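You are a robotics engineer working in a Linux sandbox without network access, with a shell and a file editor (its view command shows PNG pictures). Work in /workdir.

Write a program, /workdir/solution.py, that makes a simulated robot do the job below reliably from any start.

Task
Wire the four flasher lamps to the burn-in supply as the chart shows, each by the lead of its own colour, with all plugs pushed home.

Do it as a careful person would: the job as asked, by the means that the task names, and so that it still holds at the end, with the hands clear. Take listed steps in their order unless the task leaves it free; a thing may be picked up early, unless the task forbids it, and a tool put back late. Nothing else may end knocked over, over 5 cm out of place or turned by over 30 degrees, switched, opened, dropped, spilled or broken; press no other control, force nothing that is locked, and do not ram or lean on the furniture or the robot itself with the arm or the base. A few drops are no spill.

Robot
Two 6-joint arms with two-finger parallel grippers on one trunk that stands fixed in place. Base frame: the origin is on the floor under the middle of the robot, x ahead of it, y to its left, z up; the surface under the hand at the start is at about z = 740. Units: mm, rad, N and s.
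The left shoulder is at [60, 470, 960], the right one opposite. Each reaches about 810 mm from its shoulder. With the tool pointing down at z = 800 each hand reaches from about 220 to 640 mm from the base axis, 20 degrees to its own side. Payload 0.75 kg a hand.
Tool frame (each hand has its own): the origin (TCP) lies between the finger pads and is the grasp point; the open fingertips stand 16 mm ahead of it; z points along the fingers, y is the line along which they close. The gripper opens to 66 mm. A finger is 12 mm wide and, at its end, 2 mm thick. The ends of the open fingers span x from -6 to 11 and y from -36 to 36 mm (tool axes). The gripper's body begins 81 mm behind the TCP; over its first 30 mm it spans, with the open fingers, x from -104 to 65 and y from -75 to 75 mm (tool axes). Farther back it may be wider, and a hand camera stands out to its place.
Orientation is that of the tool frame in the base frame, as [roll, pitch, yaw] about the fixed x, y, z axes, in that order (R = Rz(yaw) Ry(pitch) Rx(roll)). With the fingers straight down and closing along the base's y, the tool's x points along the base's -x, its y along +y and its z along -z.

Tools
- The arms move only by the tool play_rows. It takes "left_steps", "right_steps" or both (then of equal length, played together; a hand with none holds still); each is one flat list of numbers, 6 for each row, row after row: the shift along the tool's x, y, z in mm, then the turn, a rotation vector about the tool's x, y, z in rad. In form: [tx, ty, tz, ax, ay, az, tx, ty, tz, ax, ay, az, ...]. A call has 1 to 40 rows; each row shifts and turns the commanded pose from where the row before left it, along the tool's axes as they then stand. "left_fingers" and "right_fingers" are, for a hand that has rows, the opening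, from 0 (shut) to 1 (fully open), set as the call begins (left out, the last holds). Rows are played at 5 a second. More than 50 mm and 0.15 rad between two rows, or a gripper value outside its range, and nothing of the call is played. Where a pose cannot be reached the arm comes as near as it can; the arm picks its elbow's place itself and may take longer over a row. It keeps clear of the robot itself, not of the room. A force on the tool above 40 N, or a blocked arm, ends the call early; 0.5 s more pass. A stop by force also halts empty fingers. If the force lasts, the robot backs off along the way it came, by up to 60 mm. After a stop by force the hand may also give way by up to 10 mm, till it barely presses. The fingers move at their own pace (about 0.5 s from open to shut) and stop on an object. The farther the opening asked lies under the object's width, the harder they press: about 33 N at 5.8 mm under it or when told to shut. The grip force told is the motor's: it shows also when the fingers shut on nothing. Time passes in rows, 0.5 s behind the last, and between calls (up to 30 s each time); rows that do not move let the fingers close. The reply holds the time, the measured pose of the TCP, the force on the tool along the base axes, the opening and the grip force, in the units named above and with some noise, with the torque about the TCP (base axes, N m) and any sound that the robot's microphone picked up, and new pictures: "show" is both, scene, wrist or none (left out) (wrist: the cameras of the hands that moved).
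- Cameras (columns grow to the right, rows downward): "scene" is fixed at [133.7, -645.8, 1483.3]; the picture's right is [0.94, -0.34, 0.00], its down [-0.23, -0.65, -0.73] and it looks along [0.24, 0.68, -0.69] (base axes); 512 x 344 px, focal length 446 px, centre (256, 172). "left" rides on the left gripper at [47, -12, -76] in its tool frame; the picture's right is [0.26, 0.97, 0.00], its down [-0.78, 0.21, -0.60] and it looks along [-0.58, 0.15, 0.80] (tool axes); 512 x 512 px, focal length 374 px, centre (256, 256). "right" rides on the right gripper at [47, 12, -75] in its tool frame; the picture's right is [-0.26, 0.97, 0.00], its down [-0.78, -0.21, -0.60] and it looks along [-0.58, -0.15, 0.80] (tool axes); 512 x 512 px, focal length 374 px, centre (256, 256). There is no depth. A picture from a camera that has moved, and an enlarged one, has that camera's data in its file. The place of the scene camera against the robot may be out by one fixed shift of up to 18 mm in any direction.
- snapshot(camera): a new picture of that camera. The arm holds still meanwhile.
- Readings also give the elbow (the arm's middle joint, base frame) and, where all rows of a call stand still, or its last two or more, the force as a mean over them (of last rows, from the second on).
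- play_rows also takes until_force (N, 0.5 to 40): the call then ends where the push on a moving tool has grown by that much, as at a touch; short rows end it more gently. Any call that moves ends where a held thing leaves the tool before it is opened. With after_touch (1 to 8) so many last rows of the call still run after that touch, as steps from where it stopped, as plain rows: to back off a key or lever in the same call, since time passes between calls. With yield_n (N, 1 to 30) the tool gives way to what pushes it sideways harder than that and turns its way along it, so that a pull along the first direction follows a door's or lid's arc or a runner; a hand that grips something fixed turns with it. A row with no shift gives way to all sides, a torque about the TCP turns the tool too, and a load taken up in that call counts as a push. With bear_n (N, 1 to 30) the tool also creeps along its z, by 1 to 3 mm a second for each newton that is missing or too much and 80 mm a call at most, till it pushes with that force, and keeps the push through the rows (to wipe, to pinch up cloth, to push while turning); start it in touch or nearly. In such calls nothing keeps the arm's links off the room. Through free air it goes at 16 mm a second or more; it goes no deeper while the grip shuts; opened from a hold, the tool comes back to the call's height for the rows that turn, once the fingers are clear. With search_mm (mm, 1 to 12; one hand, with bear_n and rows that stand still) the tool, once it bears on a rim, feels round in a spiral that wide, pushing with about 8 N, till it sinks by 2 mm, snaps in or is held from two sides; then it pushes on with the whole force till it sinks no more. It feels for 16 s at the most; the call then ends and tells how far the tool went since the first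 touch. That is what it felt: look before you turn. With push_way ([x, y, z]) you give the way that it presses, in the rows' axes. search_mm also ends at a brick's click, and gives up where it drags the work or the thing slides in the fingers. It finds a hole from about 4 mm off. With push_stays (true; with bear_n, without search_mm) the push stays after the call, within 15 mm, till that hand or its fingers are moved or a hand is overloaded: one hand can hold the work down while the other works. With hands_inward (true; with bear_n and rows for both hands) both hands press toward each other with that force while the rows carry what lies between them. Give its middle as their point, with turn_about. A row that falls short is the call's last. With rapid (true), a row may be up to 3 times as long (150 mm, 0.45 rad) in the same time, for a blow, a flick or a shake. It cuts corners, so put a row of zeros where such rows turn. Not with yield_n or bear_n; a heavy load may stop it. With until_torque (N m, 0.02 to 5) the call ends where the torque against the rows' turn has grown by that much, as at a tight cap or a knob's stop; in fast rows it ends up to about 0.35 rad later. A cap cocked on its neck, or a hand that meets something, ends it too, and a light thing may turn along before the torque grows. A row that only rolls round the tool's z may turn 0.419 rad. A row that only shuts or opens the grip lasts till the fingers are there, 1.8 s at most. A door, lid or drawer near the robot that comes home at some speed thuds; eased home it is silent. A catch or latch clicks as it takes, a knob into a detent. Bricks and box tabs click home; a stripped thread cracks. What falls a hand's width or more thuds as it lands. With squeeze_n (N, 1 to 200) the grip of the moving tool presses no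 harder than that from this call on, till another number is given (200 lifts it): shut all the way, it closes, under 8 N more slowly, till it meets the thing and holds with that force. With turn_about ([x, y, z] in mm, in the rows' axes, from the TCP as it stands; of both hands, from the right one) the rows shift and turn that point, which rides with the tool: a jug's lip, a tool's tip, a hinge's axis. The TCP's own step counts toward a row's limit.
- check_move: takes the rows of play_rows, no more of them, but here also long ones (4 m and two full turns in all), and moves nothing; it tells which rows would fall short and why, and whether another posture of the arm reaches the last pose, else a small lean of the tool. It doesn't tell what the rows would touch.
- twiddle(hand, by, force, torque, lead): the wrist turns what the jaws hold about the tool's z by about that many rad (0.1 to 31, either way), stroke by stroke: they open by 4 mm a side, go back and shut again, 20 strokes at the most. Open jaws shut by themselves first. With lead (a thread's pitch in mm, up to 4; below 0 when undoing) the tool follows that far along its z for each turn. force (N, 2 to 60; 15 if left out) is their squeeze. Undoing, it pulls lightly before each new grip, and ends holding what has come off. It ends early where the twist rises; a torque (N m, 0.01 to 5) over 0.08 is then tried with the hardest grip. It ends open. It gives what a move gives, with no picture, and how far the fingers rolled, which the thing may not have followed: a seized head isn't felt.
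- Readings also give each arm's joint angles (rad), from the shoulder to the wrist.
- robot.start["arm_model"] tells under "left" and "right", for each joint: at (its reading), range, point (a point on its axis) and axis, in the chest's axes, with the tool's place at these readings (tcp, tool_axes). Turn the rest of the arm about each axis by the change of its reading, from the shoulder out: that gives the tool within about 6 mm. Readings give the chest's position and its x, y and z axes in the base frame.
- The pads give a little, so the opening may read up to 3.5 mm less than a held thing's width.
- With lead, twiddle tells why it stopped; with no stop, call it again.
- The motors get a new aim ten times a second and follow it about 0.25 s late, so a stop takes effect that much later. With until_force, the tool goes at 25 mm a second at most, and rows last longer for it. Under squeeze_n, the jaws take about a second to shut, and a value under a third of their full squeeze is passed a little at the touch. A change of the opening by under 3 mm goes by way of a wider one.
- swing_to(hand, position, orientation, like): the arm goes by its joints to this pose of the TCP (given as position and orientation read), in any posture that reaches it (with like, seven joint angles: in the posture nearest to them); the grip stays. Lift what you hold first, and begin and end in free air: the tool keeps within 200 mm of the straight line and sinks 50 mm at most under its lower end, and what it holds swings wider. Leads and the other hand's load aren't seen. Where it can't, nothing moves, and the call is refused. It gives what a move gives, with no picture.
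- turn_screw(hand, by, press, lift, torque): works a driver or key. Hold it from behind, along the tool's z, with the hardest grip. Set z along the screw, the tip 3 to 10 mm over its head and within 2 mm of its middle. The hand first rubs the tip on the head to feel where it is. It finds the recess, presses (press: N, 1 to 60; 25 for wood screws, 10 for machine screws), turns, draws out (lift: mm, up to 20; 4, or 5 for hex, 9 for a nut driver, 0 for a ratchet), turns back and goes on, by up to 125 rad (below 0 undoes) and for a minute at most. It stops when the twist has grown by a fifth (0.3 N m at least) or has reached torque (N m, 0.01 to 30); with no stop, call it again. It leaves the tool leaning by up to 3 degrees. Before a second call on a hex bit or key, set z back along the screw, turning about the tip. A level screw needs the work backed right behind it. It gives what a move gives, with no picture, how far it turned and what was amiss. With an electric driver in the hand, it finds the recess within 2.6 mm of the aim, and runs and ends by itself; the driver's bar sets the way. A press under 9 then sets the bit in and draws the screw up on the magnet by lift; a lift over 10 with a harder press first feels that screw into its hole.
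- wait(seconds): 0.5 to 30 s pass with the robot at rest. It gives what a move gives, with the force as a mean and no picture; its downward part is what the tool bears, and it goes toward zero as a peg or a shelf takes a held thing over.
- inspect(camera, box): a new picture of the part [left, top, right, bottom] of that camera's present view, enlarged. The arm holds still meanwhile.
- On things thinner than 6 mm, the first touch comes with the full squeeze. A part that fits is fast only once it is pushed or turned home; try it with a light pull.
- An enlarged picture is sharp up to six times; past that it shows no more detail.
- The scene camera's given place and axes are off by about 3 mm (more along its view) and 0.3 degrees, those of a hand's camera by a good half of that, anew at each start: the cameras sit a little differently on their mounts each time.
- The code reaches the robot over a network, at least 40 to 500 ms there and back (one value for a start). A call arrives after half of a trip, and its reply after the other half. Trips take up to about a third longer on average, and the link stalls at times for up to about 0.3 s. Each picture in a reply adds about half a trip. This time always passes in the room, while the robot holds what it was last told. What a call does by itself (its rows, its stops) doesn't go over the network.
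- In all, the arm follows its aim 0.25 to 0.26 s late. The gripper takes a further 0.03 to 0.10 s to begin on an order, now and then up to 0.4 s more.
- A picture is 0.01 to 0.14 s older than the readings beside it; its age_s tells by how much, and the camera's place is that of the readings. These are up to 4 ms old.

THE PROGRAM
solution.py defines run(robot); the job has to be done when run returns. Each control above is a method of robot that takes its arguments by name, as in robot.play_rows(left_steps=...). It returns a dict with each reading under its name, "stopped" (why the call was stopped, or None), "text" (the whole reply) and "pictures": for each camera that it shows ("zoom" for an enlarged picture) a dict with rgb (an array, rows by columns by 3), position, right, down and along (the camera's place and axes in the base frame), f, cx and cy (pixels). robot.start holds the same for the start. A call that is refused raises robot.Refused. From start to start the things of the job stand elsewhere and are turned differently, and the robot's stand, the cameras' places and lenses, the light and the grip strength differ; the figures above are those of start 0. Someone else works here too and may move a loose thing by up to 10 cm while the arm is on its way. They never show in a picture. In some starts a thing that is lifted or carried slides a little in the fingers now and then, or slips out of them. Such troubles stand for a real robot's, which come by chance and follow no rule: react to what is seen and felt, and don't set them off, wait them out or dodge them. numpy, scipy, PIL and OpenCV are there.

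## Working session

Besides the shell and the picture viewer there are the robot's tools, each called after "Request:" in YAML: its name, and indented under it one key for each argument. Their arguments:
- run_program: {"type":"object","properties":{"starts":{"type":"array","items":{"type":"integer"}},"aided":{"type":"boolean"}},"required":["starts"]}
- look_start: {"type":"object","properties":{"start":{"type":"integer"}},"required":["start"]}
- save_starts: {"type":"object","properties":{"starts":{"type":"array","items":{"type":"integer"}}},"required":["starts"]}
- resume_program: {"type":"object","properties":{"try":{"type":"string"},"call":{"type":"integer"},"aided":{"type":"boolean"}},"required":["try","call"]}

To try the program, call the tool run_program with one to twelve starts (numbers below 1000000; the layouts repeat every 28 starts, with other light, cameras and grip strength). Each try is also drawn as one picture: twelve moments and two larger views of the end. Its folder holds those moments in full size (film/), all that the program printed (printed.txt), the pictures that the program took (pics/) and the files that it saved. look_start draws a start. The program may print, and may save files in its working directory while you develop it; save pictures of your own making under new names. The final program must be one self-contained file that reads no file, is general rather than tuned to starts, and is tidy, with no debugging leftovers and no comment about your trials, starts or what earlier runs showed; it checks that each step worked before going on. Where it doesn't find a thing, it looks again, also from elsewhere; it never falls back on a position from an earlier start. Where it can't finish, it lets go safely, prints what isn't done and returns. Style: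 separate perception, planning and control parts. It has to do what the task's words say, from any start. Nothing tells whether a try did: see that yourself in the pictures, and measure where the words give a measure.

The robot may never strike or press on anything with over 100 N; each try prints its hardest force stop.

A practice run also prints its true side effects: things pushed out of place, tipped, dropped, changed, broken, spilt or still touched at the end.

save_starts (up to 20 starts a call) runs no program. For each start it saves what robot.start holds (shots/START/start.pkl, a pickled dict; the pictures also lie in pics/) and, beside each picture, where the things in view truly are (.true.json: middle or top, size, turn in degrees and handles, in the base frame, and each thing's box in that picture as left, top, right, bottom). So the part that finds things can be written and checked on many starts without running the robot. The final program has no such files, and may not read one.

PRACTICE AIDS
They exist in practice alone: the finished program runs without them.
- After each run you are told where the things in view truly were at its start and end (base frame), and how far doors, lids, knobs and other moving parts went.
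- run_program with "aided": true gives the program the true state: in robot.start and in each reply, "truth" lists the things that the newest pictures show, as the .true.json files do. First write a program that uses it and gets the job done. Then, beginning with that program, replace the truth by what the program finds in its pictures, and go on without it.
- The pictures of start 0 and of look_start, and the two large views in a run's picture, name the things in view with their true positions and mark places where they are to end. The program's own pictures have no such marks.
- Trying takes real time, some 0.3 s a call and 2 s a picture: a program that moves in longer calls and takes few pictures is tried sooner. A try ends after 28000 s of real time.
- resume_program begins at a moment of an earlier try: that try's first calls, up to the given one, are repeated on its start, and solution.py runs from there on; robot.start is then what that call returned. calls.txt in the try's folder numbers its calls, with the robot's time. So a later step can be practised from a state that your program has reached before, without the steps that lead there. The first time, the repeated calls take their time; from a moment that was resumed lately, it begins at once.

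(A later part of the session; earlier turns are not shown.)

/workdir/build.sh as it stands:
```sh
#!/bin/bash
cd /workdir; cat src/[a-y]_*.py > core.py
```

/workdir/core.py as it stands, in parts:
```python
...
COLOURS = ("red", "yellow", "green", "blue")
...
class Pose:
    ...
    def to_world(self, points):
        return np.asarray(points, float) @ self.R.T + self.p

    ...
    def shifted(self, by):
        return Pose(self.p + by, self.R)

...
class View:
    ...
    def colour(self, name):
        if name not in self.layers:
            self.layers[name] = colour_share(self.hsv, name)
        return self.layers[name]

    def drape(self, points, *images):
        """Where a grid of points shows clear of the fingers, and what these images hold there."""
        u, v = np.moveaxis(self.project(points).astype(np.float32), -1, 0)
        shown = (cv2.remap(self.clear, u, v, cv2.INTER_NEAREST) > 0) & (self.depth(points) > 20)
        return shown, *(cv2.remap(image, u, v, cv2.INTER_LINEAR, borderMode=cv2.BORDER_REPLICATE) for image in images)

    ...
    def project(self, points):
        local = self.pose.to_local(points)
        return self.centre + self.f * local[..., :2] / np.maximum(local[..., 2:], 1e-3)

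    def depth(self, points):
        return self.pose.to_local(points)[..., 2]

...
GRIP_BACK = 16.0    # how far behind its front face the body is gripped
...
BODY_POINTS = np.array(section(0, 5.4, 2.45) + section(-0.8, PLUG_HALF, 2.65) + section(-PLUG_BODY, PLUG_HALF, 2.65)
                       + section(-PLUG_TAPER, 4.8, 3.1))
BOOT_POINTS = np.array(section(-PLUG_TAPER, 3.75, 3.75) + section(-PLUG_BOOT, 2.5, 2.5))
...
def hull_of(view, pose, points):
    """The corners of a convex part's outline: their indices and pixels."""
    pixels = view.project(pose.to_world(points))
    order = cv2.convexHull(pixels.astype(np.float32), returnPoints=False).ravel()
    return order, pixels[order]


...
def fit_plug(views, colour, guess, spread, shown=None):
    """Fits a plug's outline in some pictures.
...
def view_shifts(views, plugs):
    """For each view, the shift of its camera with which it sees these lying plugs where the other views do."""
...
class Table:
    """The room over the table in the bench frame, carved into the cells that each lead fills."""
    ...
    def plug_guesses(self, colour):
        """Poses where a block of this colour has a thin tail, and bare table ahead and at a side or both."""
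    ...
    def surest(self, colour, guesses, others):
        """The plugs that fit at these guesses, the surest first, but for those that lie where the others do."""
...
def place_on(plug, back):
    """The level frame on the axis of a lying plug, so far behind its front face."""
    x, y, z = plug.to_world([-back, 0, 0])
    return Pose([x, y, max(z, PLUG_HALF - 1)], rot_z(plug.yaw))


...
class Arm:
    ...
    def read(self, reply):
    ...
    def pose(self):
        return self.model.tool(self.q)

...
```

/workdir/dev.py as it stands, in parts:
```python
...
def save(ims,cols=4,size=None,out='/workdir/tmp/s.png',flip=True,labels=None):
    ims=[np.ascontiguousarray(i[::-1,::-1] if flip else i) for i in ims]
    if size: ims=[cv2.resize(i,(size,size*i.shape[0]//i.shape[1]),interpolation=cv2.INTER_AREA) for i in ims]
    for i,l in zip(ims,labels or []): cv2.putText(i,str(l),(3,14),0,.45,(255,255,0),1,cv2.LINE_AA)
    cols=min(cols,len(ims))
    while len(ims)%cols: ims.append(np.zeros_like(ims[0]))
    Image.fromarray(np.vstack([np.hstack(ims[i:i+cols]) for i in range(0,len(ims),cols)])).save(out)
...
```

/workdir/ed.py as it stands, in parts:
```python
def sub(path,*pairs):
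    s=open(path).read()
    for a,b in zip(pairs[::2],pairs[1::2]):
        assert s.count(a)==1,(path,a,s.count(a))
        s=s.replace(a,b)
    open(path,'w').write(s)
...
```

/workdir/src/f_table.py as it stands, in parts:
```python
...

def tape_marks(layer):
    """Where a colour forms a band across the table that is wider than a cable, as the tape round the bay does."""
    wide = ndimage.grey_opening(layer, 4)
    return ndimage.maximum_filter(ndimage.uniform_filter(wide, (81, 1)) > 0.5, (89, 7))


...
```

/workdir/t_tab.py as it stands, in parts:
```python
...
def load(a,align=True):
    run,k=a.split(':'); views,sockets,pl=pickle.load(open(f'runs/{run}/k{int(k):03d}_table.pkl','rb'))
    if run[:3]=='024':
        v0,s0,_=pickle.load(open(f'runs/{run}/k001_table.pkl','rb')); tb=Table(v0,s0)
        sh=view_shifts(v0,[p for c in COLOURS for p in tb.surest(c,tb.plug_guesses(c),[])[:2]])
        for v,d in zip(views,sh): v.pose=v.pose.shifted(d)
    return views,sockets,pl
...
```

```bash
cd /workdir && cat > make_solution.py <<'EOF'
"""strip dev calls from src/*.py -> final.py"""
import glob,re,ast,sys
src=''.join(open(f).read() for f in sorted(glob.glob('src/[a-y]_*.py')))
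lines=[l for l in src.split('\n') if not re.match(r'\s*(log|keep|checkpoint|note_table)\(',l)]
out='\n'.join(lines).rstrip('\n')+'\n'
ast.parse(out)
open('final.py','w').write(out)
print(len(lines),'lines; longest',max(map(len,lines)))
tree=ast.parse(out)
names=[n.name for n in ast.walk(tree) if isinstance(n,(ast.FunctionDef,ast.ClassDef))]
names+=[t.id for n in ast.walk(tree) if isinstance(n,ast.Assign) for tt in n.targets for t in ast.walk(tt) if isinstance(t,ast.Name) and t.id.isupper()]
print('unused:',[n for n in set(names) if len(re.findall(r'\b'+n+r'\b',out))<2 and not n.startswith('__')])
for i,l in enumerate(out.split('\n'),1):
    if len(l)>120: print('long',i,len(l))
EOF
python make_solution.py; cat dev.py ed.py sh.py vw.py t_tab.py t_plan.py t_cons2.py; python -c "import pyflakes" 
```

```text
1874 lines; longest 126
unused: ['view_shifts']
long 566 121
long 754 122
long 899 121
long 981 123
long 982 124
long 1094 123
long 1210 123
long 1241 126
long 1297 123
long 1398 121
long 1598 121
import sys,pickle,time; sys.path.insert(0,'/workdir')
from core import *
np.set_printoptions(precision=2,suppress=True,linewidth=170)
def arms_cal(robot,start):
    A={s:Arm(robot,s) for s in SIDES}
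    m=pickle.load(open(f'/workdir/runs/005_start{start}/calib.pkl','rb'))[0]
    for s in SIDES: A[s].model.errors=m[s].errors
    return A
from PIL import Image
def draw_plug(v,pose,im=None,k=1):
    import core
    if im is None: im=cv2.resize(v.rgb,None,fx=k,fy=k,interpolation=cv2.INTER_CUBIC)
    for part,c in ((core.BODY_POINTS,(255,255,255)),(core.BOOT_POINTS,(255,0,255)),(core.PIN_POINTS,(0,255,255))):
        h=hull_of(v,pose,part)[1]; cv2.polylines(im,[np.int32(np.clip((h+.5)*k-.5,-5000,5000)*16)],True,c,1,cv2.LINE_AA,4)
    return im
def save(ims,cols=4,size=None,out='/workdir/tmp/s.png',flip=True,labels=None):
    ims=[np.ascontiguousarray(i[::-1,::-1] if flip else i) for i in ims]
    if size: ims=[cv2.resize(i,(size,size*i.shape[0]//i.shape[1]),interpolation=cv2.INTER_AREA) for i in ims]
    for i,l in zip(ims,labels or []): cv2.putText(i,str(l),(3,14),0,.45,(255,255,0),1,cv2.LINE_AA)
    cols=min(cols,len(ims))
    while len(ims)%cols: ims.append(np.zeros_like(ims[0]))
    Image.fromarray(np.vstack([np.hstack(ims[i:i+cols]) for i in range(0,len(ims),cols)])).save(out)
class Resumed:
    """robot with the original start's model and the resumed readings"""
    def __init__(s,robot,start):
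        s._r=robot; s0=pickle.load(open(f'/workdir/shots/{start}/start.pkl','rb')); s.start=s0; s.now=robot.start
    def __getattr__(s,k): return getattr(s._r,k)
def gains_for(start):
    log=pickle.load(open(f'/workdir/runs/005_start{start}/log.pkl','rb'))
    return {s:white_gains([r['pictures'][s]['rgb'] for r in log if s in r['pictures']]) for s in SIDES}
BASEKEYS=set('stopped text time_s pictures truth'.split())
def extra(r): return {k:v for k,v in r.items() if k not in BASEKEYS and not k.startswith(('left_','right_','chest')) and 'allow a turn' not in k}
def plot(series,w=700,h=170,marks=(),title=''):
    im=np.full((h,w,3),255,np.uint8); lo=min(np.min(s) for s in series); hi=max(np.max(s) for s in series)+1e-9
    X=lambda i,n:int(30+i*(w-35)/max(n-1,1)); Y=lambda v:int(h-6-(v-lo)/(hi-lo)*(h-12))
    step=10**np.floor(np.log10(hi-lo)); step/=2 if (hi-lo)/step<3 else 1
    for v in np.arange(np.ceil(lo/step),hi/step)*step:
        cv2.line(im,(30,Y(v)),(w,Y(v)),(220,220,220)); cv2.putText(im,'%g'%v,(0,Y(v)+4),0,.35,(0,0,0),1,cv2.LINE_AA)
    for m in marks: cv2.line(im,(X(m,len(series[0])),0),(X(m,len(series[0])),h),(200,230,200))
    for s,c in zip(series,((0,0,255),(255,0,0),(0,160,0),(200,0,200),(0,0,0))):
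        p=np.int32([(X(i,len(s)),Y(v)) for i,v in enumerate(s)]); cv2.polylines(im,[p],False,c,1,cv2.LINE_AA)
        for x in p: cv2.circle(im,tuple(int(t) for t in x),2,c,-1)
    cv2.putText(im,title,(35,12),0,.4,(0,0,0),1,cv2.LINE_AA)
    return im
FULL=False
def draw_table(tb,PL,extra_poses=()):
    cols=dict(red=(255,40,40),yellow=(255,230,0),green=(0,220,60),blue=(60,110,255))
    im=np.clip(sum(np.maximum(tb.low[k],.5*tb.high[k])[...,None]*np.array(cols[c]) for k,c in enumerate(COLOURS))+40*(tb.seen&tb.unmarked.all(0))[...,None],0,255).astype(np.uint8)
    im=cv2.resize(im,None,fx=2,fy=2,interpolation=cv2.INTER_NEAREST)
    px=lambda P:np.int32((np.asarray(P)[...,:2]-tb.CORNER[:2]+1)[...,::-1])
    for p in PL:
        cv2.polylines(im,[px(p.pose.to_world([(9,0,0),(0,6,0),(-25,6,0),(-25,-6,0),(0,-6,0)]))],True,(255,255,255) if p.share else (255,0,255))
        for c in p.cable[:None if not p.share or FULL else 16]: cv2.circle(im,tuple(px(c).tolist()),1,(255,255,255) if c[2]<9 else (255,0,255),-1)
    for p in extra_poses: cv2.polylines(im,[px(p.to_world([(9,0,0),(0,6,0),(-25,6,0),(-25,-6,0),(0,-6,0)]))],True,(0,255,255))
    return np.ascontiguousarray(im[::-1,::-1])
def sub(path,*pairs):
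    s=open(path).read()
    for a,b in zip(pairs[::2],pairs[1::2]):
        assert s.count(a)==1,(path,a,s.count(a))
        s=s.replace(a,b)
    open(path,'w').write(s)
def cut(path,start,end,new):
    s=open(path).read(); i=s.index(start); j=s.index(end,i) if end else len(s)
    open(path,'w').write(s[:i]+new+s[j:])
"""contact sheet: sh.py run pattern [cols size] [from to]"""
import sys,glob,re; from dev import *
run=sys.argv[1]; pat=sys.argv[2]; cols=int(sys.argv[3]) if len(sys.argv)>3 else 4; size=int(sys.argv[4]) if len(sys.argv)>4 else 320
lo,hi=(int(sys.argv[5]),int(sys.argv[6])) if len(sys.argv)>6 else (0,999)
fs=[f for f in sorted(glob.glob(f'runs/{run}/k*_{pat}.jpg')) if lo<=int(re.search(r'/k(\d+)',f)[1])<=hi]
ims=[np.array(Image.open(f).convert('RGB')) for f in fs]
if pat=='table': ims=[i[:300,50:790] for i in ims]
save(ims,cols,size,flip=False,labels=[f.split('/')[1][4:]+' '+f.split('/')[-1][:4] for f in fs])
"""raw views: vw.py RUN:K:i,j ... (table views) or RUN:K (hover/sight)"""
from dev import *
import glob
ims=[];lab=[]
for a in sys.argv[1:]:
    run,k,*sel=a.split(':'); f=glob.glob(f'runs/{run}/k{int(k):03d}_*.pkl')[0]
    if sel:
        views=pickle.load(open(f,'rb'))[0]
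        for i in sel[0].split(','): ims.append(views[int(i)].rgb); lab.append(f'{a} {i}')
    else: ims.append(np.array(Image.open(f[:-3]+'jpg'))[::-1,::-1]); lab.append(a)
save(ims,4 if len(ims)!=6 else 3,400 if len(ims)!=6 else 512,labels=lab)
import dev,core; from dev import *
core.log=lambda *a:print('   ',*a)
dev.FULL=True
def load(a,align=True):
    run,k=a.split(':'); views,sockets,pl=pickle.load(open(f'runs/{run}/k{int(k):03d}_table.pkl','rb'))
    if run[:3]=='024':
        v0,s0,_=pickle.load(open(f'runs/{run}/k001_table.pkl','rb')); tb=Table(v0,s0)
        sh=view_shifts(v0,[p for c in COLOURS for p in tb.surest(c,tb.plug_guesses(c),[])[:2]])
        for v,d in zip(views,sh): v.pose=v.pose.shifted(d)
    return views,sockets,pl
if __name__=='__main__':
  ims=[];lab=[]
  for a in sys.argv[1:]:
    views,sockets,pl=load(a)
    t=time.time(); tb=Table(views,sockets); t1=time.time()-t
    P=[p for c in COLOURS for p in tb.plugs(c,[s for s in sockets if s.colour==c and s.filled],[])]
    print(a,len(views),round(t1,1),round(time.time()-t,1),' '.join(f'{p.colour[0]}({p.pose.p[0]:.0f},{p.pose.p[1]:.0f},{p.pose.yaw*57.3:.0f}|{p.share:.2f})' for p in P)); tb.overlaps()
    print('    ',[(p.colour[0],tb.hindrance(p.colour,place_on(p.pose,GRIP_BACK),6).round(1).tolist()) for p in P])
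    ims.append(draw_table(tb,P)[:300,50:790]); lab.append(a)
  save(ims,2,flip=False,labels=lab)
import dev,core; from dev import *
core.log=lambda *a:print('   ',*a)
ims=[];lab=[]
for a in sys.argv[1:]:
    run,k=a.split(':'); views,sockets,pl=pickle.load(open(f'runs/{run}/k{int(k):03d}_table.pkl','rb'))
    t=time.time(); tb=Table(views,sockets); t1=time.time()-t
    P=[p for c in COLOURS for p in tb.plugs(c,[s for s in sockets if s.colour==c and s.filled],[])]; t2=time.time()-t
    print(a,len(views),' '.join(f'{p.colour[0]}({p.pose.p[0]:.0f},{p.pose.p[1]:.0f},{p.pose.yaw*57.3:.0f}|{p.share:.2f})' for p in P))
    pl.laid=pl.laid[:-1]; m=pl.next_move(P,tb)
    if m: print('    MOVE',m.plug.colour,m.plug.pose.p,m.hold.name,m.hold.back,round(m.hold.cost,1),'->',m.socket.kind if m.socket else (m.goal.p,round(m.goal.yaw*57.3)),'cost',round(m.cost,1))
    print('    t',round(t1,1),round(t2,1),round(time.time()-t,1))
    ims.append(draw_table(tb,P,[m.goal] if m else [])[:300,50:790]); lab.append(a)
save(ims,2,flip=False,labels=lab)
import core; from dev import *
def align(views, plugs):
    marks=[]
    for plug in plugs:
        level=Pose([*plug.pose.p[:2],PLUG_HALF-.5],rot_z(plug.pose.yaw))
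        fits=[fit_plug([v],plug.colour,level,(5,5,.01,.1,.02,.1)) for v in views]
        marks.append([q.to_world([-12,0,0]) if s>.8 else [np.nan]*3 for q,s in fits])
    return np.array(marks)
for s in (8,4,6,15):
    views,sockets,pl=pickle.load(open(f'runs/024_start{s}/k001_table.pkl','rb'))
    tb=Table(views,sockets); P=[p for c in COLOURS for p in tb.surest(c,tb.plug_guesses(c),[])[:2]]
    t=time.time(); m=align(views,P); r=(m-np.nanmean(m,1,keepdims=True))[...,:2]
    r2=r-np.nanmean(r,0)
    print(s,round(time.time()-t,1),'rms',np.sqrt(np.nanmean(r**2,(0,1))),'after shift',np.sqrt(np.nanmean(r2**2,(0,1))),'max',np.nanmax(np.abs(r)),np.nanmax(np.abs(r2)),[round(p.share,2) for p in P])
    if s==8: print(np.nanmean(m,1)[:,1]); print(r[...,1].T)
    for v,d in zip(views,np.nanmean(r,0)): v.pose=v.pose.shifted([-d[0],-d[1],0])
    print('   ',[(round(b,2),round(a.p[2],1).item()) for a,b in [fit_lying_plug(views,p.colour,p.pose.shifted((6-p.pose.p[2])*UP)) for p in P]])Traceback (most recent call last):
  File "<string>", line 1, in <module>
    import pyflakes
ModuleNotFoundError: No module named 'pyflakes'
```

```bash
cd /workdir && ls runs | tail -30; df -h . | tail -1; nproc; free -g; cat runs/024_start8/log.txt | cut -c1-220 | head -330 | tail -230
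```

```text
017_start22
017_start23
017_start5
018_start0
019_start1
019_start11
019_start12
019_start14
019_start16
019_start18
019_start2
019_start21
019_start5
019_start9
020_start0
020_start5
021_start11
022_start11
023_start11
023_start26
023_start3
023_start7
024_start10
024_start13
024_start15
024_start17
024_start18
024_start4
024_start6
024_start8
/dev/vda        252G  4.8G   77G   6% /
2
               total        used        free      shared  buff/cache   available
Mem:               3           0           3           0           0           3
Swap:              0           0           0
sight 0.93 [ 0.6 -0.6 -1.3] [-0.   0.5  0.4] hole [ 0.  -1.3 -0.7] roll 0.2
   before [-4.2  0.1  0.1]
   push 2 [ 2.  -0.5  0.1] -7 None
   push 6 [ 3.5 -0.6  0.1] -9 None
   push 10 [ 4.7 -0.8 -0. ] -14 None
   push 13 [ 8.1 -0.6  0.5] -13 snap
   push 12 [ 9.1 -0.9  0.5] -16 None
   push -4 [ 8.7 -0.1  0.8] 8 None
   push 0 [ 8.8 -0.3  0.9] 2 None
overlaps {'r<y': 13}
tasks [(5.5, 'b', -199, 's'), (7.2, 'g', -202, 'l'), (9.0, 'g', -158, 's'), (11.0, 'g', -202, 's'), (11.7, 'b', -178, 'l')]
== k22 call 264 t 902 b(-179,59,-4|0.66) b(-199,75,19|0.48) g(-159,-186,76|0.75) g(-202,-176,77|0.63)
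MOVE blue [-199.1   75.     1.4] ('blue', 'body', 'left') 2.5 -> supply cost 2.6
hover 0.6 [-3.9  0.5  4.5] 6.18 [-3.4 -4.6  0.1]
miss [ 0.5 -0.7 -1.1]
grip 12.1
sight 0.62 [ 8.1  3.  -2.4] [  0.9 -10.8   9.1] hole [ 0. -1.  0.] roll -0.1
sight 0.68 [ 0.   0.2 -0. ] [ 0.  -0.4  0.3] hole [ 0.  -1.  -0.3] roll -0.1
   before [-14.1  -6.6  -3.5]
   push 2 [-14.5 -10.7  -8.1] -26 None
   !! 281 {'stopped in row 3 (left hand)': 'the force on the tool passed its limit at 79 N (the readings are from after the stop); the commanded pose is now the measured one'}
STOP [-35.7 -19.   48.7] [ 1.2 -3.2 -4.5] 11.3
PRINT Trying again, as the left arm was stopped: stopped in row 3 (left hand): the force on the tool passed its limit at 79 N (the readings are from after the stop); the commanded pose is now the measured one.
overlaps {'r<y': 8}
tasks [(-2.0, 'b', -48, 's'), (4.0, 'b', -40, 's'), (4.2, 'b', -40, 'l'), (6.5, 'g', -201, 'l'), (9.0, 'g', -158, 's')]
== k26 call 300 t 1105 b(-48,253,34|0.00) b(-40,16,-20|0.00) g(-159,-186,76|0.72) g(-202,-176,77|0.71)
MOVE blue [-48.4 253.2   6. ] ('blue', 3.0, 'left') 11.5 -> (array([-118.,  240.,    6.]), 40) cost 14.0
hover cable None
PRINT Trying again, as the blue lead is not where it was seen.
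overlaps {'r<y': 12, 'r<b': 3, 'y<r': 2, 'b<r': 1}
tasks [(2.6, 'b', -39, 's'), (4.1, 'b', -36, 'l'), (6.5, 'g', -201, 'l'), (7.9, 'b', -36, 's'), (9.0, 'g', -159, 's')]
== k28 call 319 t 1244 b(-40,260,32|0.00) b(-36,12,-25|0.00) g(-159,-186,77|0.78) g(-202,-176,78|0.72)
MOVE green [-201.9 -175.9    2.8] ('green', 'body', 'right') 0.2 -> (array([-183., -105.,    6.]), 0) cost 2.3
hover 0.88 [-0.7 -0.7  2.6] 5.45 [3.  3.2 0.1]
miss [-0.3  0.3  1. ]
grip 11.1
overlaps {'r<y': 8, 'y<r': 1, 'b<y': 1}
tasks [(1.9, 'b', -44, 's'), (2.3, 'g', -182, 'l'), (4.1, 'b', -37, 'l'), (7.9, 'b', -37, 's'), (8.8, 'g', -150, 's')]
== k30 call 346 t 1414 b(-45,254,21|0.00) b(-38,14,-21|0.00) g(-151,-188,25|0.94) g(-183,-102,10|0.84)
MOVE green [-182.8 -101.8    3.7] ('green', 'body', 'left') 0.4 -> lamp cost 0.4
hover 0.82 [-2.1  0.8  1.7] 5.47 [-0.9  0.4 -0. ]
miss [-0.6 -0.8  1.2]
grip 11.2
sight 0.72 [ 0.8 -0.5 -0.6] [-0.   0.2  0.4] hole [ 0.  -1.2 -0.6] roll 0.0
   before [-3.7 -1.  -1.4]
   push 2 [ 1.4 -0.9 -0.6] -9 None
   push 6 [ 3.2 -0.9 -0.6] -12 None
   push 10 [ 4.6 -1.6 -0.6] -16 None
   push 13 [ 6.8 -1.8 -1. ] -21 None
   push 17 [ 9.  -1.8 -0.5] -23 snap
   push 12 [ 9.1 -1.3 -0.4] -21 None
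   push -4 [ 7.2 -0.2 -0.1] 5 None
   push 0 [ 7.1 -0.5 -0.2] -1 None
socket yellow lamp 0.5
overlaps {'r<y': 11, 'r<g': 5, 'r<b': 10, 'y<r': 1, 'g<b': 2, 'b<r': 46, 'b<g': 16}
tasks [(2.5, 'g', -162, 's'), (6.7, 'b', -39, 's'), (8.9, 'b', -28, 'l'), (12.7, 'b', -28, 's'), (14.9, 'b', -39, 'l')]
== k33 call 385 t 1684 b(-40,257,25|0.00) b(-28,52,40|0.00) g(-163,-180,-81|0.64)
MOVE green [-162.8 -179.9    4.2] ('green', 'body', 'right') 0.0 -> supply cost 0.6
hover 0.79 [-1.2  1.4  0.9] 5.12 [0.4 1.2 0. ]
miss [-0.9  0.6  0.7]
grip 11.2
sight 0.9 [ 1.4  0.9 -1. ] [-0.  -0.3 -0.3] hole [0.  0.2 0.9] roll 0.3
   before [-1.7  1.   1.8]
   push 2 [ 0.8 -0.   1.8] -7 None
   push 6 [2.9 0.1 1.9] -11 None
   push 10 [4.5 0.1 1.9] -14 None
   push 13 [ 8.3 -0.4  2.7] -14 snap
   push 12 [ 8.7 -0.5  2.6] -18 None
   push -4 [ 8.2 -1.   2.4] 13 None
   push 0 [ 8.  -1.4  3.7] -1 None
overlaps {'r<y': 11, 'r<g': 13, 'r<b': 14, 'y<r': 1, 'y<g': 24, 'g<b': 1, 'b<r': 32, 'b<g': 17}
tasks [(6.2, 'b', -209, 's'), (7.7, 'b', -209, 'l')]
== k36 call 423 t 1900 b(-210,163,-123|0.64)
MOVE blue [-209.9  163.1    5.9] ('blue', 'body', 'left') 2.1 -> supply cost 2.6
hover 0.06 [ 0.5 -3.1 -0. ] 7.09 [24.2 -9.  -1.9]
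PRINT Trying again, as the blue lead is not where it was seen.
overlaps {'r<y': 21, 'r<g': 17, 'r<b': 10, 'y<r': 1, 'y<g': 23, 'g<b': 11, 'b<r': 24, 'b<g': 25}
tasks [(2.6, 'b', -225, 's'), (8.1, 'b', -225, 'l')]
== k38 call 442 t 2006 b(-226,180,-135|0.48)
MOVE blue [-225.8  180.     4.2] ('blue', 1, 'left') 2.0 -> (array([-157.,  210.,    6.]), -100) cost 4.3
hover cable [0. 3. 0.]
again [ 2.4  2.5 -2. ]
miss [ 0.4  2.7 -0.6]
grip 9.9
socket yellow lamp 0.5
socket green supply 0.5
overlaps {'r<y': 11, 'r<g': 2, 'r<b': 1, 'y<g': 22, 'g<y': 1, 'b<r': 8, 'b<g': 5}
tasks [(2.5, 'b', -219, 's'), (8.0, 'b', -219, 'l')]
== k40 call 470 t 2189 b(-220,221,-154|0.49)
MOVE blue [-219.5  221.4    4.3] ('blue', 'body', 'left') 0.0 -> supply cost 0.6
hover 0.11 [-4.  -3.8  1.3] 6.11 [ -2.6 -14.    0.3]
PRINT Trying again, as the blue lead is not where it was seen.
overlaps {'r<y': 10, 'r<g': 9, 'r<b': 2, 'y<r': 1, 'y<g': 24, 'b<r': 2, 'b<g': 1}
tasks [(-3.4, 'b', -211, 's'), (6.1, 'b', 14, 'l'), (8.1, 'b', -211, 'l'), (10.6, 'b', 14, 's')]
== k42 call 483 t 2266 b(14,103,19|0.53) b(-211,236,-161|0.48)
MOVE blue [-211.4  236.3    3.1] ('blue', 'body', 'left') 2.0 -> supply cost 2.6
hover 0.17 [-0.5 -1.1  2.3] 5.65 [ 31.3 -18.1  -5.1]
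PRINT Trying again, as the blue lead is not where it was seen.
overlaps {'r<y': 21, 'r<g': 12, 'r<b': 3, 'y<g': 29, 'g<b': 1, 'b<r': 16, 'b<g': 8}
tasks [(4.3, 'b', -160, 's'), (5.8, 'b', -130, 'l'), (10.3, 'b', -130, 's'), (11.8, 'b', -160, 'l')]
== k44 call 502 t 2385 b(-131,328,-173|0.00) b(-160,84,-146|0.00)
MOVE blue [-130.8  327.7    6. ] ('blue', 4.0, 'left') 6.0 -> (array([-118.,  255.,    6.]), 20) cost 8.7
hover cable [-0.  -3.5  0. ]
miss [ 1.3 -1.2  1.1]
grip 2.4
   !! 513 {'stopped in row 1 (left hand)': 'the force on the tool passed its limit at 40 N (the readings are from after the stop); the commanded pose is now the measured one'}
STOP [-254.8  208.    21.6] [ 2.4 -1.4  3.7] 21.6
PRINT Trying again, as the left arm was stopped: stopped in row 1 (left hand): the force on the tool passed its limit at 40 N (the readings are from after the stop); the commanded pose is now the measured one.
overlaps {'r<y': 20, 'r<g': 16, 'r<b': 13, 'y<r': 1, 'y<g': 28, 'b<r': 12}
tasks []
== k46 call 530 t 2536 
overlaps {'r<y': 20, 'r<g': 12, 'r<b': 7, 'y<g': 29, 'b<r': 14, 'b<g': 1}
tasks [(2.6, 'b', -37, 's'), (3.4, 'b', -90, 'l'), (7.9, 'b', -90, 's'), (9.4, 'b', -37, 'l')]
== k47 call 544 t 2645 b(-90,-53,-34|0.00) b(-38,262,39|0.00)
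MOVE blue [-37.7 261.8   6. ] ('blue', 3.0, 'left') 12.0 -> (array([-105.,  165.,    6.]), 40) cost 15.6
hover cable None
PRINT Trying again, as the blue lead is not where it was seen.
overlaps {'r<y': 19, 'r<g': 13, 'r<b': 15, 'y<r': 1, 'y<g': 26, 'b<r': 11, 'b<g': 15}
tasks [(-0.2, 'b', -110, 's'), (5.3, 'b', -110, 'l')]
== k49 call 563 t 2779 b(-111,127,-145|0.00)
overlaps {'r<y': 25, 'r<g': 12, 'r<b': 10, 'y<g': 30, 'g<y': 1, 'g<b': 1, 'b<r': 25, 'b<g': 12}
tasks [(2.8, 'b', -187, 's'), (7.6, 'b', -45, 'l'), (9.6, 'b', -187, 'l'), (12.1, 'b', -45, 's')]
== k50 call 577 t 2875 b(-188,239,160|0.66) b(-46,-68,-16|0.00)
MOVE blue [-187.9  238.8    2.3] ('blue', 'body', 'left') 5.6 -> supply cost 6.7
hover 0.1 [-4.3 -4.1  2.3] 7.39 [ 20.8 -25.8  -4.8]
PRINT Trying again, as the blue lead is not where it was seen.
overlaps {'r<y': 19, 'r<g': 13, 'r<b': 7, 'y<r': 1, 'y<g': 30, 'b<r': 14, 'b<g': 2}
tasks [(0.5, 'b', -141, 's'), (6.0, 'b', -141, 'l')]
== k52 call 596 t 3014 b(-141,99,-138|0.00)
overlaps {'r<y': 18, 'r<g': 12, 'r<b': 9, 'y<g': 28, 'b<r': 6}
tasks [(3.4, 'b', -177, 's'), (8.2, 'b', -67, 'l'), (10.2, 'b', -177, 'l'), (12.7, 'b', -67, 's')]
== k53 call 610 t 3121 b(-178,255,157|0.56) b(-67,-61,-23|0.00)
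MOVE blue [-177.6  255.     2.7] ('blue', 1, 'left') 3.3 -> (array([-209.,  150.,    6.]), -100) cost 6.4
hover cable [-0.   4.5  0. ]
miss [-0.7 -1.4  1. ]
grip 1.2
overlaps {'r<y': 18, 'r<g': 17, 'r<b': 5, 'y<g': 27, 'g<b': 3, 'b<r': 3, 'b<g': 11}
tasks [(2.8, 'b', -44, 's'), (3.6, 'b', -89, 'l'), (8.1, 'b', -89, 's'), (9.6, 'b', -44, 'l')]
== k55 call 637 t 3298 b(-89,-51,-27|0.00) b(-44,256,27|0.00)
MOVE blue [-44.5 256.    6. ] ('blue', 2.0, 'left') 11.9 -> (array([-131.,  225.,    6.]), 40) cost 14.8
hover cable None
PRINT Trying again, as the blue lead is not where it was seen.
overlaps {'r<y': 21, 'r<g': 11, 'r<b': 14, 'y<r': 1, 'y<g': 31, 'b<r': 6}
tasks [(-1.1, 'b', -60, 's'), (3.7, 'b', -49, 'l'), (8.2, 'b', -49, 's'), (9.7, 'b', -60, 'l')]
== k57 call 656 t 3446 b(-49,-66,-18|0.00) b(-61,248,36|0.00)
MOVE blue [-60.6 247.7   6. ] ('blue', 3.0, 'left') 11.9 -> (array([-92., 105.,   6.]), 40) cost 15.5
hover cable None
PRINT Trying again, as the blue lead is not where it was seen.
overlaps {'r<y': 15, 'r<g': 15, 'r<b': 14, 'y<g': 25, 'b<r': 16, 'b<g': 11}
tasks [(3.0, 'b', -61, 's'), (3.8, 'b', -52, 'l'), (8.3, 'b', -52, 's'), (9.8, 'b', -61, 'l')]
== k59 call 675 t 3596 b(-53,-68,-23|0.00) b(-61,248,42|0.00)
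MOVE blue [-61.  248.3   6. ] ('blue', 1.0, 'left') 6.9 -> (array([-105.,  165.,    6.]), 40) cost 10.3
hover cable None
PRINT Trying again, as the blue lead is not where it was seen.
overlaps {'r<y': 19, 'r<g': 13, 'r<b': 13, 'y<r': 2, 'y<g': 27, 'b<r': 23, 'b<g': 20}
tasks [(3.0, 'b', -52, 's'), (3.8, 'b', -58, 'l'), (8.3, 'b', -58, 's'), (9.8, 'b', -52, 'l')]
== k61 call 694 t 3721 b(-59,-66,-19|0.00) b(-53,253,35|0.00)
MOVE blue [-52.5 253.    6. ] ('blue', 2.0, 'left') 10.9 -> (array([-196.,  195.,    6.]), 60) cost 14.6
hover cable None
PRINT Trying again, as the blue lead is not where it was seen.
overlaps {'r<y': 22, 'r<g': 14, 'r<b': 10, 'y<r': 1, 'y<g': 28, 'b<r': 13, 'b<g': 17}
tasks []
== k63 call 713 t 3837 
overlaps {'r<y': 15, 'r<g': 9, 'r<b': 7, 'y<r': 1, 'y<g': 27, 'g<y': 1, 'b<r': 9, 'b<g': 20}
tasks [(3.0, 'b', -63, 's'), (3.8, 'b', -52, 'l'), (8.3, 'b', -52, 's'), (9.8, 'b', -63, 'l')]
== k64 call 727 t 3956 b(-52,-68,-22|0.00) b(-64,248,43|0.00)
MOVE blue [-63.6 247.9   6. ] ('blue', 4.0, 'left') 12.1 -> (array([-92., 105.,   6.]), 40) cost 16.2
hover cable None
PRINT Trying again, as the blue lead is not where it was seen.
overlaps {'r<y': 13, 'r<g': 11, 'r<b': 12, 'y<r': 1, 'y<g': 26, 'b<r': 24, 'b<g': 15}
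tasks []
== k66 call 746 t 4106 
overlaps {'r<y': 20, 'r<g': 10, 'r<b': 11, 'y<g': 26, 'b<r': 10, 'b<g': 15}
tasks [(3.0, 'b', -50, 's'), (3.8, 'b', -60, 'l'), (8.3, 'b', -60, 's'), (9.8, 'b', -50, 'l')]
== k67 call 760 t 4224 b(-60,-64,-22|0.00) b(-50,251,24|0.00)
MOVE blue [-50.3 250.8   6. ] ('blue', 5.0, 'left') 12.7 -> (array([-92., 105.,   6.]), 40) cost 17.8
hover cable None
PRINT Trying again, as the blue lead is not where it was seen.
overlaps {'r<y': 18, 'r<g': 11, 'r<b': 9, 'y<r': 2, 'y<g': 26, 'g<y': 1, 'g<b': 6, 'b<r': 24, 'b<g': 26}
tasks [(3.1, 'b', -56, 's'), (3.9, 'b', -57, 'l'), (8.4, 'b', -57, 's'), (9.9, 'b', -56, 'l')]
== k69 call 779 t 4374 b(-58,-66,-23|0.00) b(-56,250,35|0.00)
MOVE blue [-56.3 250.4   6. ] ('blue', 2.0, 'left') 13.3 -> (array([-105.,  165.,    6.]), 40) cost 17.5
hover cable None
PRINT Trying again, as the blue lead is not where it was seen.
   !! 786 {'heard': 'thud'}
overlaps {'r<y': 17, 'r<g': 4, 'r<b': 12, 'y<g': 21, 'g<b': 9, 'b<r': 14, 'b<g': 2}
tasks [(4.8, 'b', -234, 's'), (10.3, 'b', -152, 'l'), (10.8, 'b', -152, 's'), (12.3, 'b', -234, 'l')]
== k71 call 792 t 4448 b(-152,206,146|0.82) b(-234,192,-160|0.80)
MOVE blue [-234.4  192.1    0.9] ('blue', 'body', 'left') 0.0 -> supply cost 0.6
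hover 0.92 [-3.7 -0.7  3.9] 5.5 [ -0.8 -13.9   0.1]
miss [-0.4  0.1 -0.6]
grip 10.9
sight 0.88 [ 0.6 -1.2 -2.2] [ 0.   1.5 -0.4] hole [ 0.  -0.7  0. ] roll -0.1
   before [-4.1  1.5 -1.8]
   push 2 [-0.6 -0.6 -0.5] -9 None
   push 6 [ 0.5 -0.8 -0.5] -5 None
   push 10 [ 1.3 -1.1 -0.4] -9 None
   push 13 [ 3.5 -1.3 -0.1] -11 None
   push 17 [ 6.4 -1.8  1.4] -23 snap
   push 12 [ 6.4 -1.6  1.4] -22 None
   push -4 [ 5.7 -0.3  1.9] 11 None
   push 0 [ 5.8 -0.8  1.8] -2 None
overlaps {'r<y': 6, 'r<g': 13, 'r<b': 26, 'y<g': 20, 'y<b': 12, 'g<b': 8, 'b<r': 4, 'b<y': 22}
tasks [(2.5, 'b', -164, 'l')]
== k74 call 825 t 4551 b(-165,205,164|0.76)
MOVE blue [-164.7  204.6    3.8] ('blue', 'body', 'left') 1.2 -> (array([-222.,  -30.,    6.]), -20) cost 4.9
hover 0.93 [-1.6  0.1  2. ] 5.95 [26.9 -7.  -1.7]
miss [-0.4 -0.1 -1.4]
grip 13.3
overlaps {'r<y': 2, 'r<b': 5, 'y<g': 21, 'y<b': 15, 'g<b': 14, 'b<r': 3, 'b<y': 11, 'b<g': 9}
tasks [(-1.5, 'b', -236, 'l')]
== k76 call 846 t 4626 b(-237,-40,-84|0.75)
MOVE blue [-236.9  -40.5    4.4] ('blue', 'body', 'left') 0.0 -> (array([-170., -120.,    6.]), -20) cost 2.0
hover 0.97 [-1.  -0.3  1.2] 5.73 [23.  -0.6 -0.1]
miss [-0.8  0.9  0.1]
grip 13.0
overlaps {'r<y': 11, 'r<g': 16, 'y<g': 10, 'y<b': 16, 'g<y': 1, 'g<b': 2, 'b<y': 5, 'b<g': 7}
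tasks [(-1.5, 'b', -168, 'l')]
== k78 call 867 t 4680 b(-168,-127,-38|0.99)
MOVE blue [-168.1 -126.7    4.9] ('blue', 'body', 'right') 0.1 -> lamp cost 0.3
hover 0.98 [-0.2  1.1  0.9] 5.39 [28.1 -0.5 -0.1]
miss [ 0.5 -0.7  0.7]
grip 13.0
sight 0.6 [ 2.1  0.8 -1.4] [-0.  -0.7 -0.2] hole [0.  0.5 1.2] roll 0.0
   before [-2.2 -0.2 -0.8]
   push 2 [ 1.2 -0.3 -0.2] -7 None
   push 6 [ 2.4 -0.3 -0.3] -6 None
   push 10 [ 4.4 -0.1 -0.5] -12 None
   push 13 [ 9.3 -0.   0.8] -14 snap
   push 12 [9.5 0.  0.8] -18 None
```

```bash
cd /workdir && python vw.py 024_start8:23 024_start8:24 024_start8:25 024_start8:27 024_start8:26:0,1,2,3 024_start8:57:0,1,2,3 && cp tmp/s.png tmp/s1.png
```

```text
(no output)
```

View /workdir/tmp/s1.png

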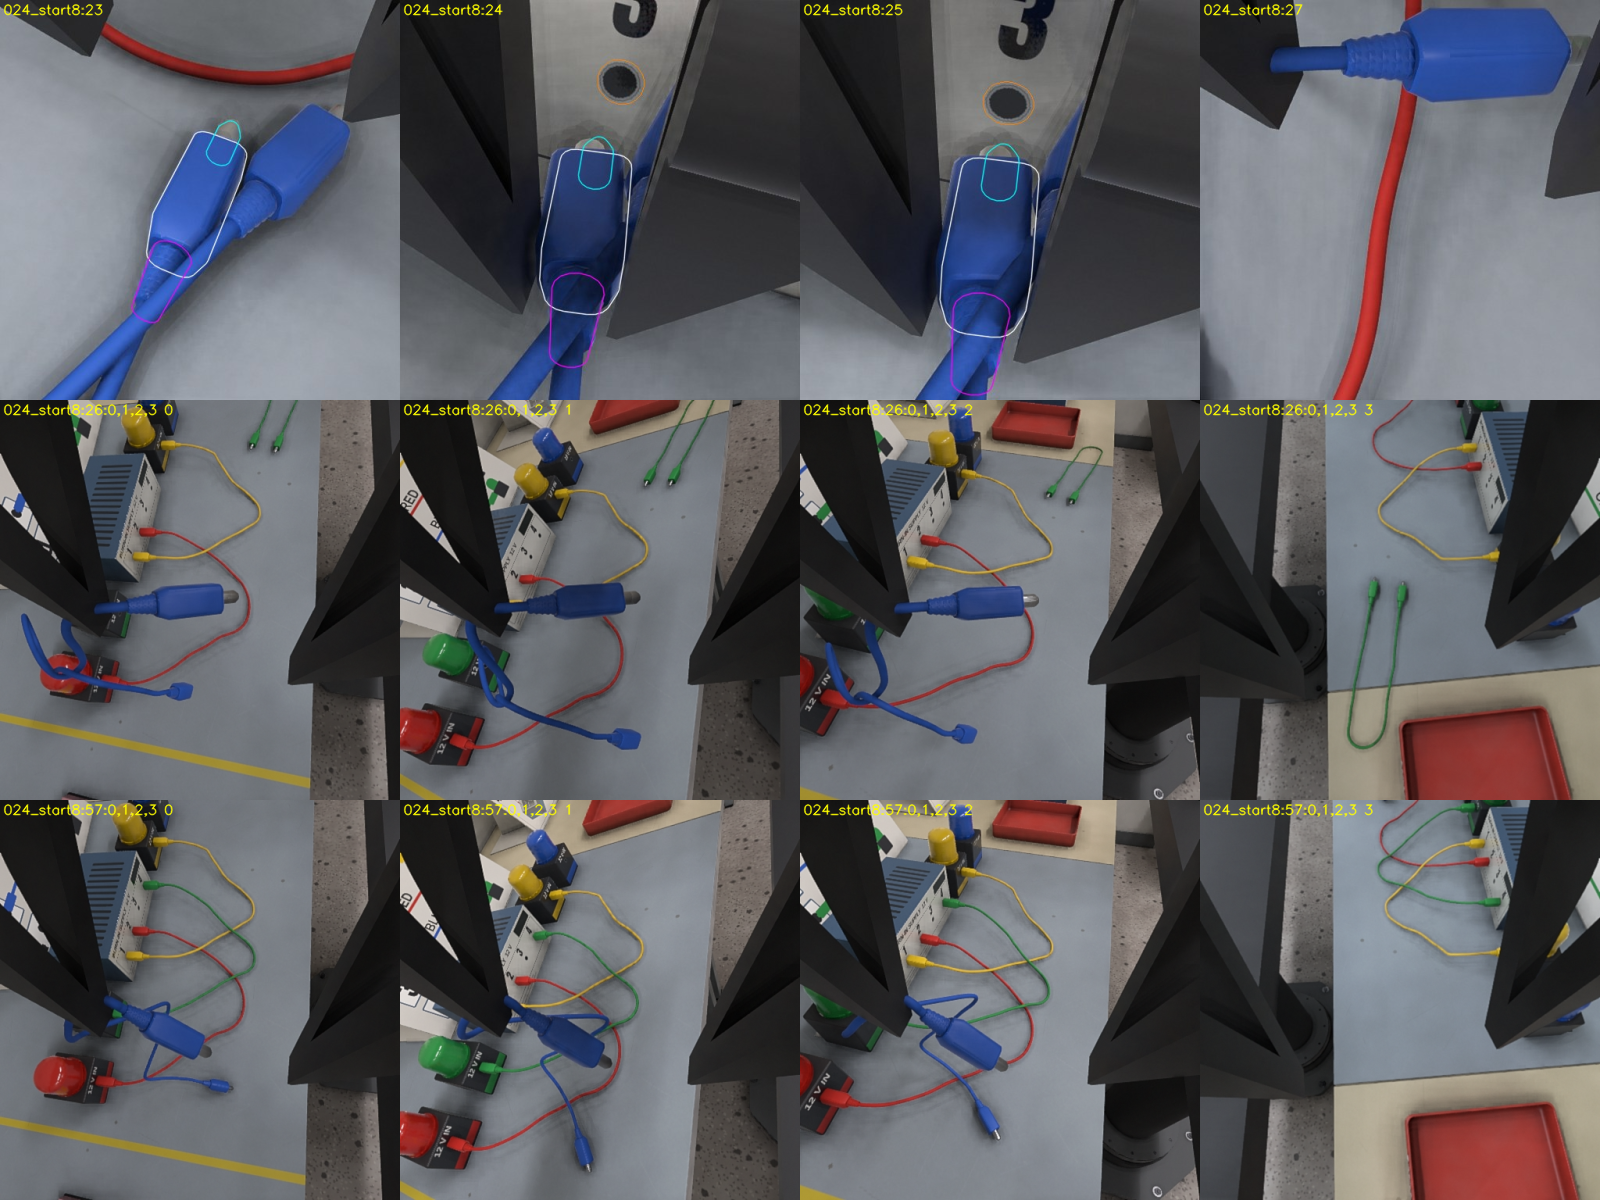

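```bash
cd /workdir && cat > t_shift.py <<'EOF'
import dev,core,glob; from dev import *
core.log=lambda *a:None
for run in sys.argv[1:]:
    shifts=np.zeros((6,3)); res=[]
    for f in sorted(glob.glob(f'runs/{run}/k*_table.pkl'))[:9]:
        row=[]
        for mode in (0,1):
            views,sockets,pl=pickle.load(open(f,'rb')); views=views[:6]
            if mode:
                for v,d in zip(views,shifts): v.pose=v.pose.shifted(d)
            tb=Table(views,sockets); P=[]
            for c in COLOURS: P+=tb.surest(c,tb.plug_guesses(c),[])[:sum(s.colour==c and not s.filled for s in sockets)]
            row+=[len(P),np.mean([p.share for p in P]) if P else np.nan,np.mean([p.pose.p[2] for p in P]) if P else np.nan,tb.low.sum()]
            if mode: shifts+=view_shifts(views,P)
        res.append([sum(not s.filled for s in sockets)]+row)
    print(run,'\n',np.array(res),'\n',shifts.T,flush=True)
EOF
(timeout 560 python t_shift.py 024_start8 024_start4 > tmp/shift.txt 2>&1 &) 
python - <<'EOF'
import glob,re,numpy as np
rows=[];before=[];miss=[]
num=lambda s:[float(x) for x in re.findall(r'-?\d+\.?\d*(?:e-?\d+)?',s)]
for f in sorted(glob.glob('runs/02[34]*/log.txt')):
    L=open(f).read().split('\n')
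    for i,l in enumerate(L):
        if l.startswith('hover ') and 'cable' not in l:
            h=num(l); g=[x for x in L[i:i+4] if x.startswith('grip')]
            s=[x for x in L[i:i+6] if x.startswith('sight')]
            if g: rows.append((num(g[0])[0],h[0],h[5],h[6],h[4],f[5:16],i,(s or [''])[0][:62]))
        if l.startswith('   before'): before.append(num(l))
        if l.startswith('miss'): miss.append(num(l))
w=np.array([r[0] for r in rows]); print(len(w),np.histogram(w,[0,9,10.3,10.6,10.9,11.2,11.5,11.8,12.1,12.5,13,14.2,30])[0])
for r in sorted(rows):
    if r[0]>11.5 or r[0]<10.4: print(r)
b=np.array(before)-[-2,0,0]; print(len(b),np.sort(np.linalg.norm(b,axis=1))[-12:].round(1),b.mean(0),b.std(0))
m=np.array(miss); print(len(m),m[np.argsort(np.linalg.norm(m,axis=1))[-10:]].tolist(),m.mean(0),m.std(0))
EOF
```

```text
104 [ 0  1  4 22 48 14  2  0  2  5  6  0]
(10.2, 0.78, -0.5, -1.2, 5.45, '024_start4/', 93, '')
(10.3, 0.99, -0.1, 1.7, 5.52, '024_start13', 6, 'sight 0.96 [ 0.  -0.4 -0.3] [ 0.   3.3 -0.5] hole [ 0.  -0.6  ')
(11.7, 0.71, 4.8, 0.6, 5.63, '024_start18', 201, 'sight 0.77 [ 0.6 -0.7  0.8] [ 0.  -6.2  0.4] hole [ 0.  -0.1  ')
(12.1, 0.6, -3.4, -4.6, 6.18, '024_start8/', 113, 'sight 0.62 [ 8.1  3.  -2.4] [  0.9 -10.8   9.1] hole [ 0. -1. ')
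(12.3, 0.82, 19.1, -1.2, 5.36, '024_start4/', 258, 'sight 0.8 [ 1.1  0.9 -0.8] [-0.  -0.3 -0.3] hole [0.  0.2 1.1]')
(12.5, 0.81, -24.6, -3.1, 5.56, '024_start18', 54, 'sight 0.73 [ 0.7 -0.8 -0.9] [-0.  -0.6 -0.6] hole [ 0.  -0.7  ')
(12.6, 1.0, -30.5, -0.6, 5.72, '024_start17', 70, 'sight 0.87 [ 0.9 -0.1  0.1] [-0.  -1.1 -0.9] hole [ 0.  -0.1  ')
(12.7, 0.78, -25.4, -4.5, 5.55, '024_start18', 162, '')
(12.9, 0.68, 17.9, 2.5, 5.88, '024_start18', 185, 'sight 0.6 [-1.5 -0.7  1.5] [-0.   3.9  1. ] hole [ 0.  -0.4  0')
(12.9, 1.0, -30.9, -0.7, 7.38, '024_start15', 62, 'sight 0.82 [ 0.3 -0.2 -0.4] [ 0.   0.4 -0. ] hole [0.  0.8 1.1')
(13.0, 0.97, 23.0, -0.6, 5.73, '024_start8/', 313, '')
(13.0, 0.98, 28.1, -0.5, 5.39, '024_start8/', 320, 'sight 0.6 [ 2.1  0.8 -1.4] [-0.  -0.7 -0.2] hole [0.  0.5 1.2]')
(13.0, 0.99, -24.5, -1.4, 5.53, '024_start4/', 78, 'sight 0.87 [0.5 1.2 0.8] [ 0.  -1.1  0.6] hole [0.  0.8 0.5] r')
(13.0, 1.0, -28.9, -5.0, 6.63, '024_start6/', 129, 'sight 0.84 [-0.1  0.1  0.2] [-0.  -0.9 -0.7] hole [0.  2.  0.8')
(13.3, 0.93, 26.9, -7.0, 5.95, '024_start8/', 306, '')
(13.4, 0.94, 29.5, -0.5, 6.3, '024_start6/', 62, 'sight 0.91 [-0.3 -0.7  1.3] [-0.   1.9  2.7] hole [ 0.  -1.2  ')
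69 [ 1.6  1.6  2.   2.   2.1  2.1  2.2  2.4  3.1  3.1  3.3 14.2] [-0.60869565  0.03478261 -0.16811594] [1.56276781 1.15229149 0.76338164]
126 [[0.1, 0.3, 4.3], [-0.6, -3.4, 3.1], [0.5, -0.2, 5.0], [1.2, -0.4, 5.0], [-0.2, 1.3, 5.5], [2.0, -0.9, 5.6], [-0.2, 0.7, 6.1], [0.9, 2.1, 6.1], [2.3, -3.1, 8.1], [-2.7, 8.3, 6.3]] [-0.01507937  0.05079365  1.18730159] [0.94121396 1.21372744 1.71283595]
```

```bash
cd /workdir && python - <<'EOF'
from ed import *
sub('src/f_table.py','''def tape_marks(''','''def elbow_room(view, colour, place, plug):
    """In a close view, how far other leads stay from a place on this one, to its right and to its left.

    With the pose of its plug, that plug's outline counts as its own; else a strip as wide as a cable may bend.
    """
    x, y = np.meshgrid(np.arange(-10, 8.1, 0.5), np.arange(-24, 24.1, 0.5))
    grid = place.to_world(np.stack([x, y, 0 * x], -1))
    own = np.zeros(view.clear.shape, np.float32)
    for part in (BODY_POINTS, BOOT_POINTS) if plug else ():
        corners = np.int32(hull_of(view, plug, part)[1])
        cv2.fillConvexPoly(own, corners, 1)
        cv2.polylines(own, [corners], True, 1, int(2.4 * view.f / view.depth(place.p)))
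    shown, own, *layers = view.drape(grid, own, *[view.colour(c) for c in COLOURS])
    layers[COLOURS.index(colour)] *= (1 - own) * (np.abs(y) > 5.5)
    taken = y[ndimage.uniform_filter(np.max(layers, 0) * shown, (3, 5)) > 0.55]
    return np.min(-taken[taken <= 0], initial=24), np.min(taken[taken >= 0], initial=24)


def tape_marks(''')
EOF
./build.sh; cat > t_room.py <<'EOF'
import dev,core,glob,re; from dev import *
out=[]
for f in sorted(glob.glob('runs/02[34]*/k*_hover.pkl')):
    view,pose,_=pickle.load(open(f,'rb'))
    if pose is None: continue
    sh=[fit_plug([view],c,pose,(1,1,1,.05,.05,.05))[1] for c in COLOURS]
    if max(sh)<.4: continue
    c=COLOURS[int(np.argmax(sh))]; place=place_on(pose,GRIP_BACK)
    r=elbow_room(view,c,place,pose)
    im=view.rgb.copy()
    for s,g in zip((-1,1),r): cv2.polylines(im,[np.int32(view.project(place.to_world([(-10,s*g,0),(8,s*g,0)])))],False,(255,255,255),2)
    out.append((min(r),f[9:-10]+str(np.array(r)),im))
out.sort(key=lambda o:o[0]); print([float(o[0]) for o in out])
save([o[2] for o in out[:24]],6,260,labels=[o[1][5:] for o in out[:24]])
EOF
python t_room.py; cat tmp/shift.txt
```

```text
[-0.0, 3.5, 4.0, 5.0, 5.5, 6.0, 6.5, 6.5, 7.0, 7.5, 7.5, 8.0, 8.0, 8.0, 8.5, 10.0, 11.0, 14.5, 15.5, 15.5, 16.5, 17.5, 19.0, 19.5, 20.0, 21.0, 22.5, 22.5, 23.5, 24.0, 24.0, 24.0, 24.0, 24.0, 24.0, 24.0, 24.0, 24.0, 24.0, 24.0, 24.0, 24.0, 24.0, 24.0, 24.0, 24.0, 24.0, 24.0, 24.0, 24.0, 24.0, 24.0, 24.0, 24.0, 24.0, 24.0, 24.0, 24.0, 24.0, 24.0, 24.0, 24.0, 24.0, 24.0, 24.0, 24.0, 24.0, 24.0, 24.0, 24.0, 24.0, 24.0, 24.0, 24.0, 24.0, 24.0, 24.0, 24.0, 24.0, 24.0, 24.0, 24.0, 24.0, 24.0, 24.0, 24.0, 24.0, 24.0, 24.0, 24.0, 24.0, 24.0, 24.0, 24.0, 24.0, 24.0, 24.0, 24.0, 24.0, 24.0, 24.0, 24.0, 24.0, 24.0]
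```

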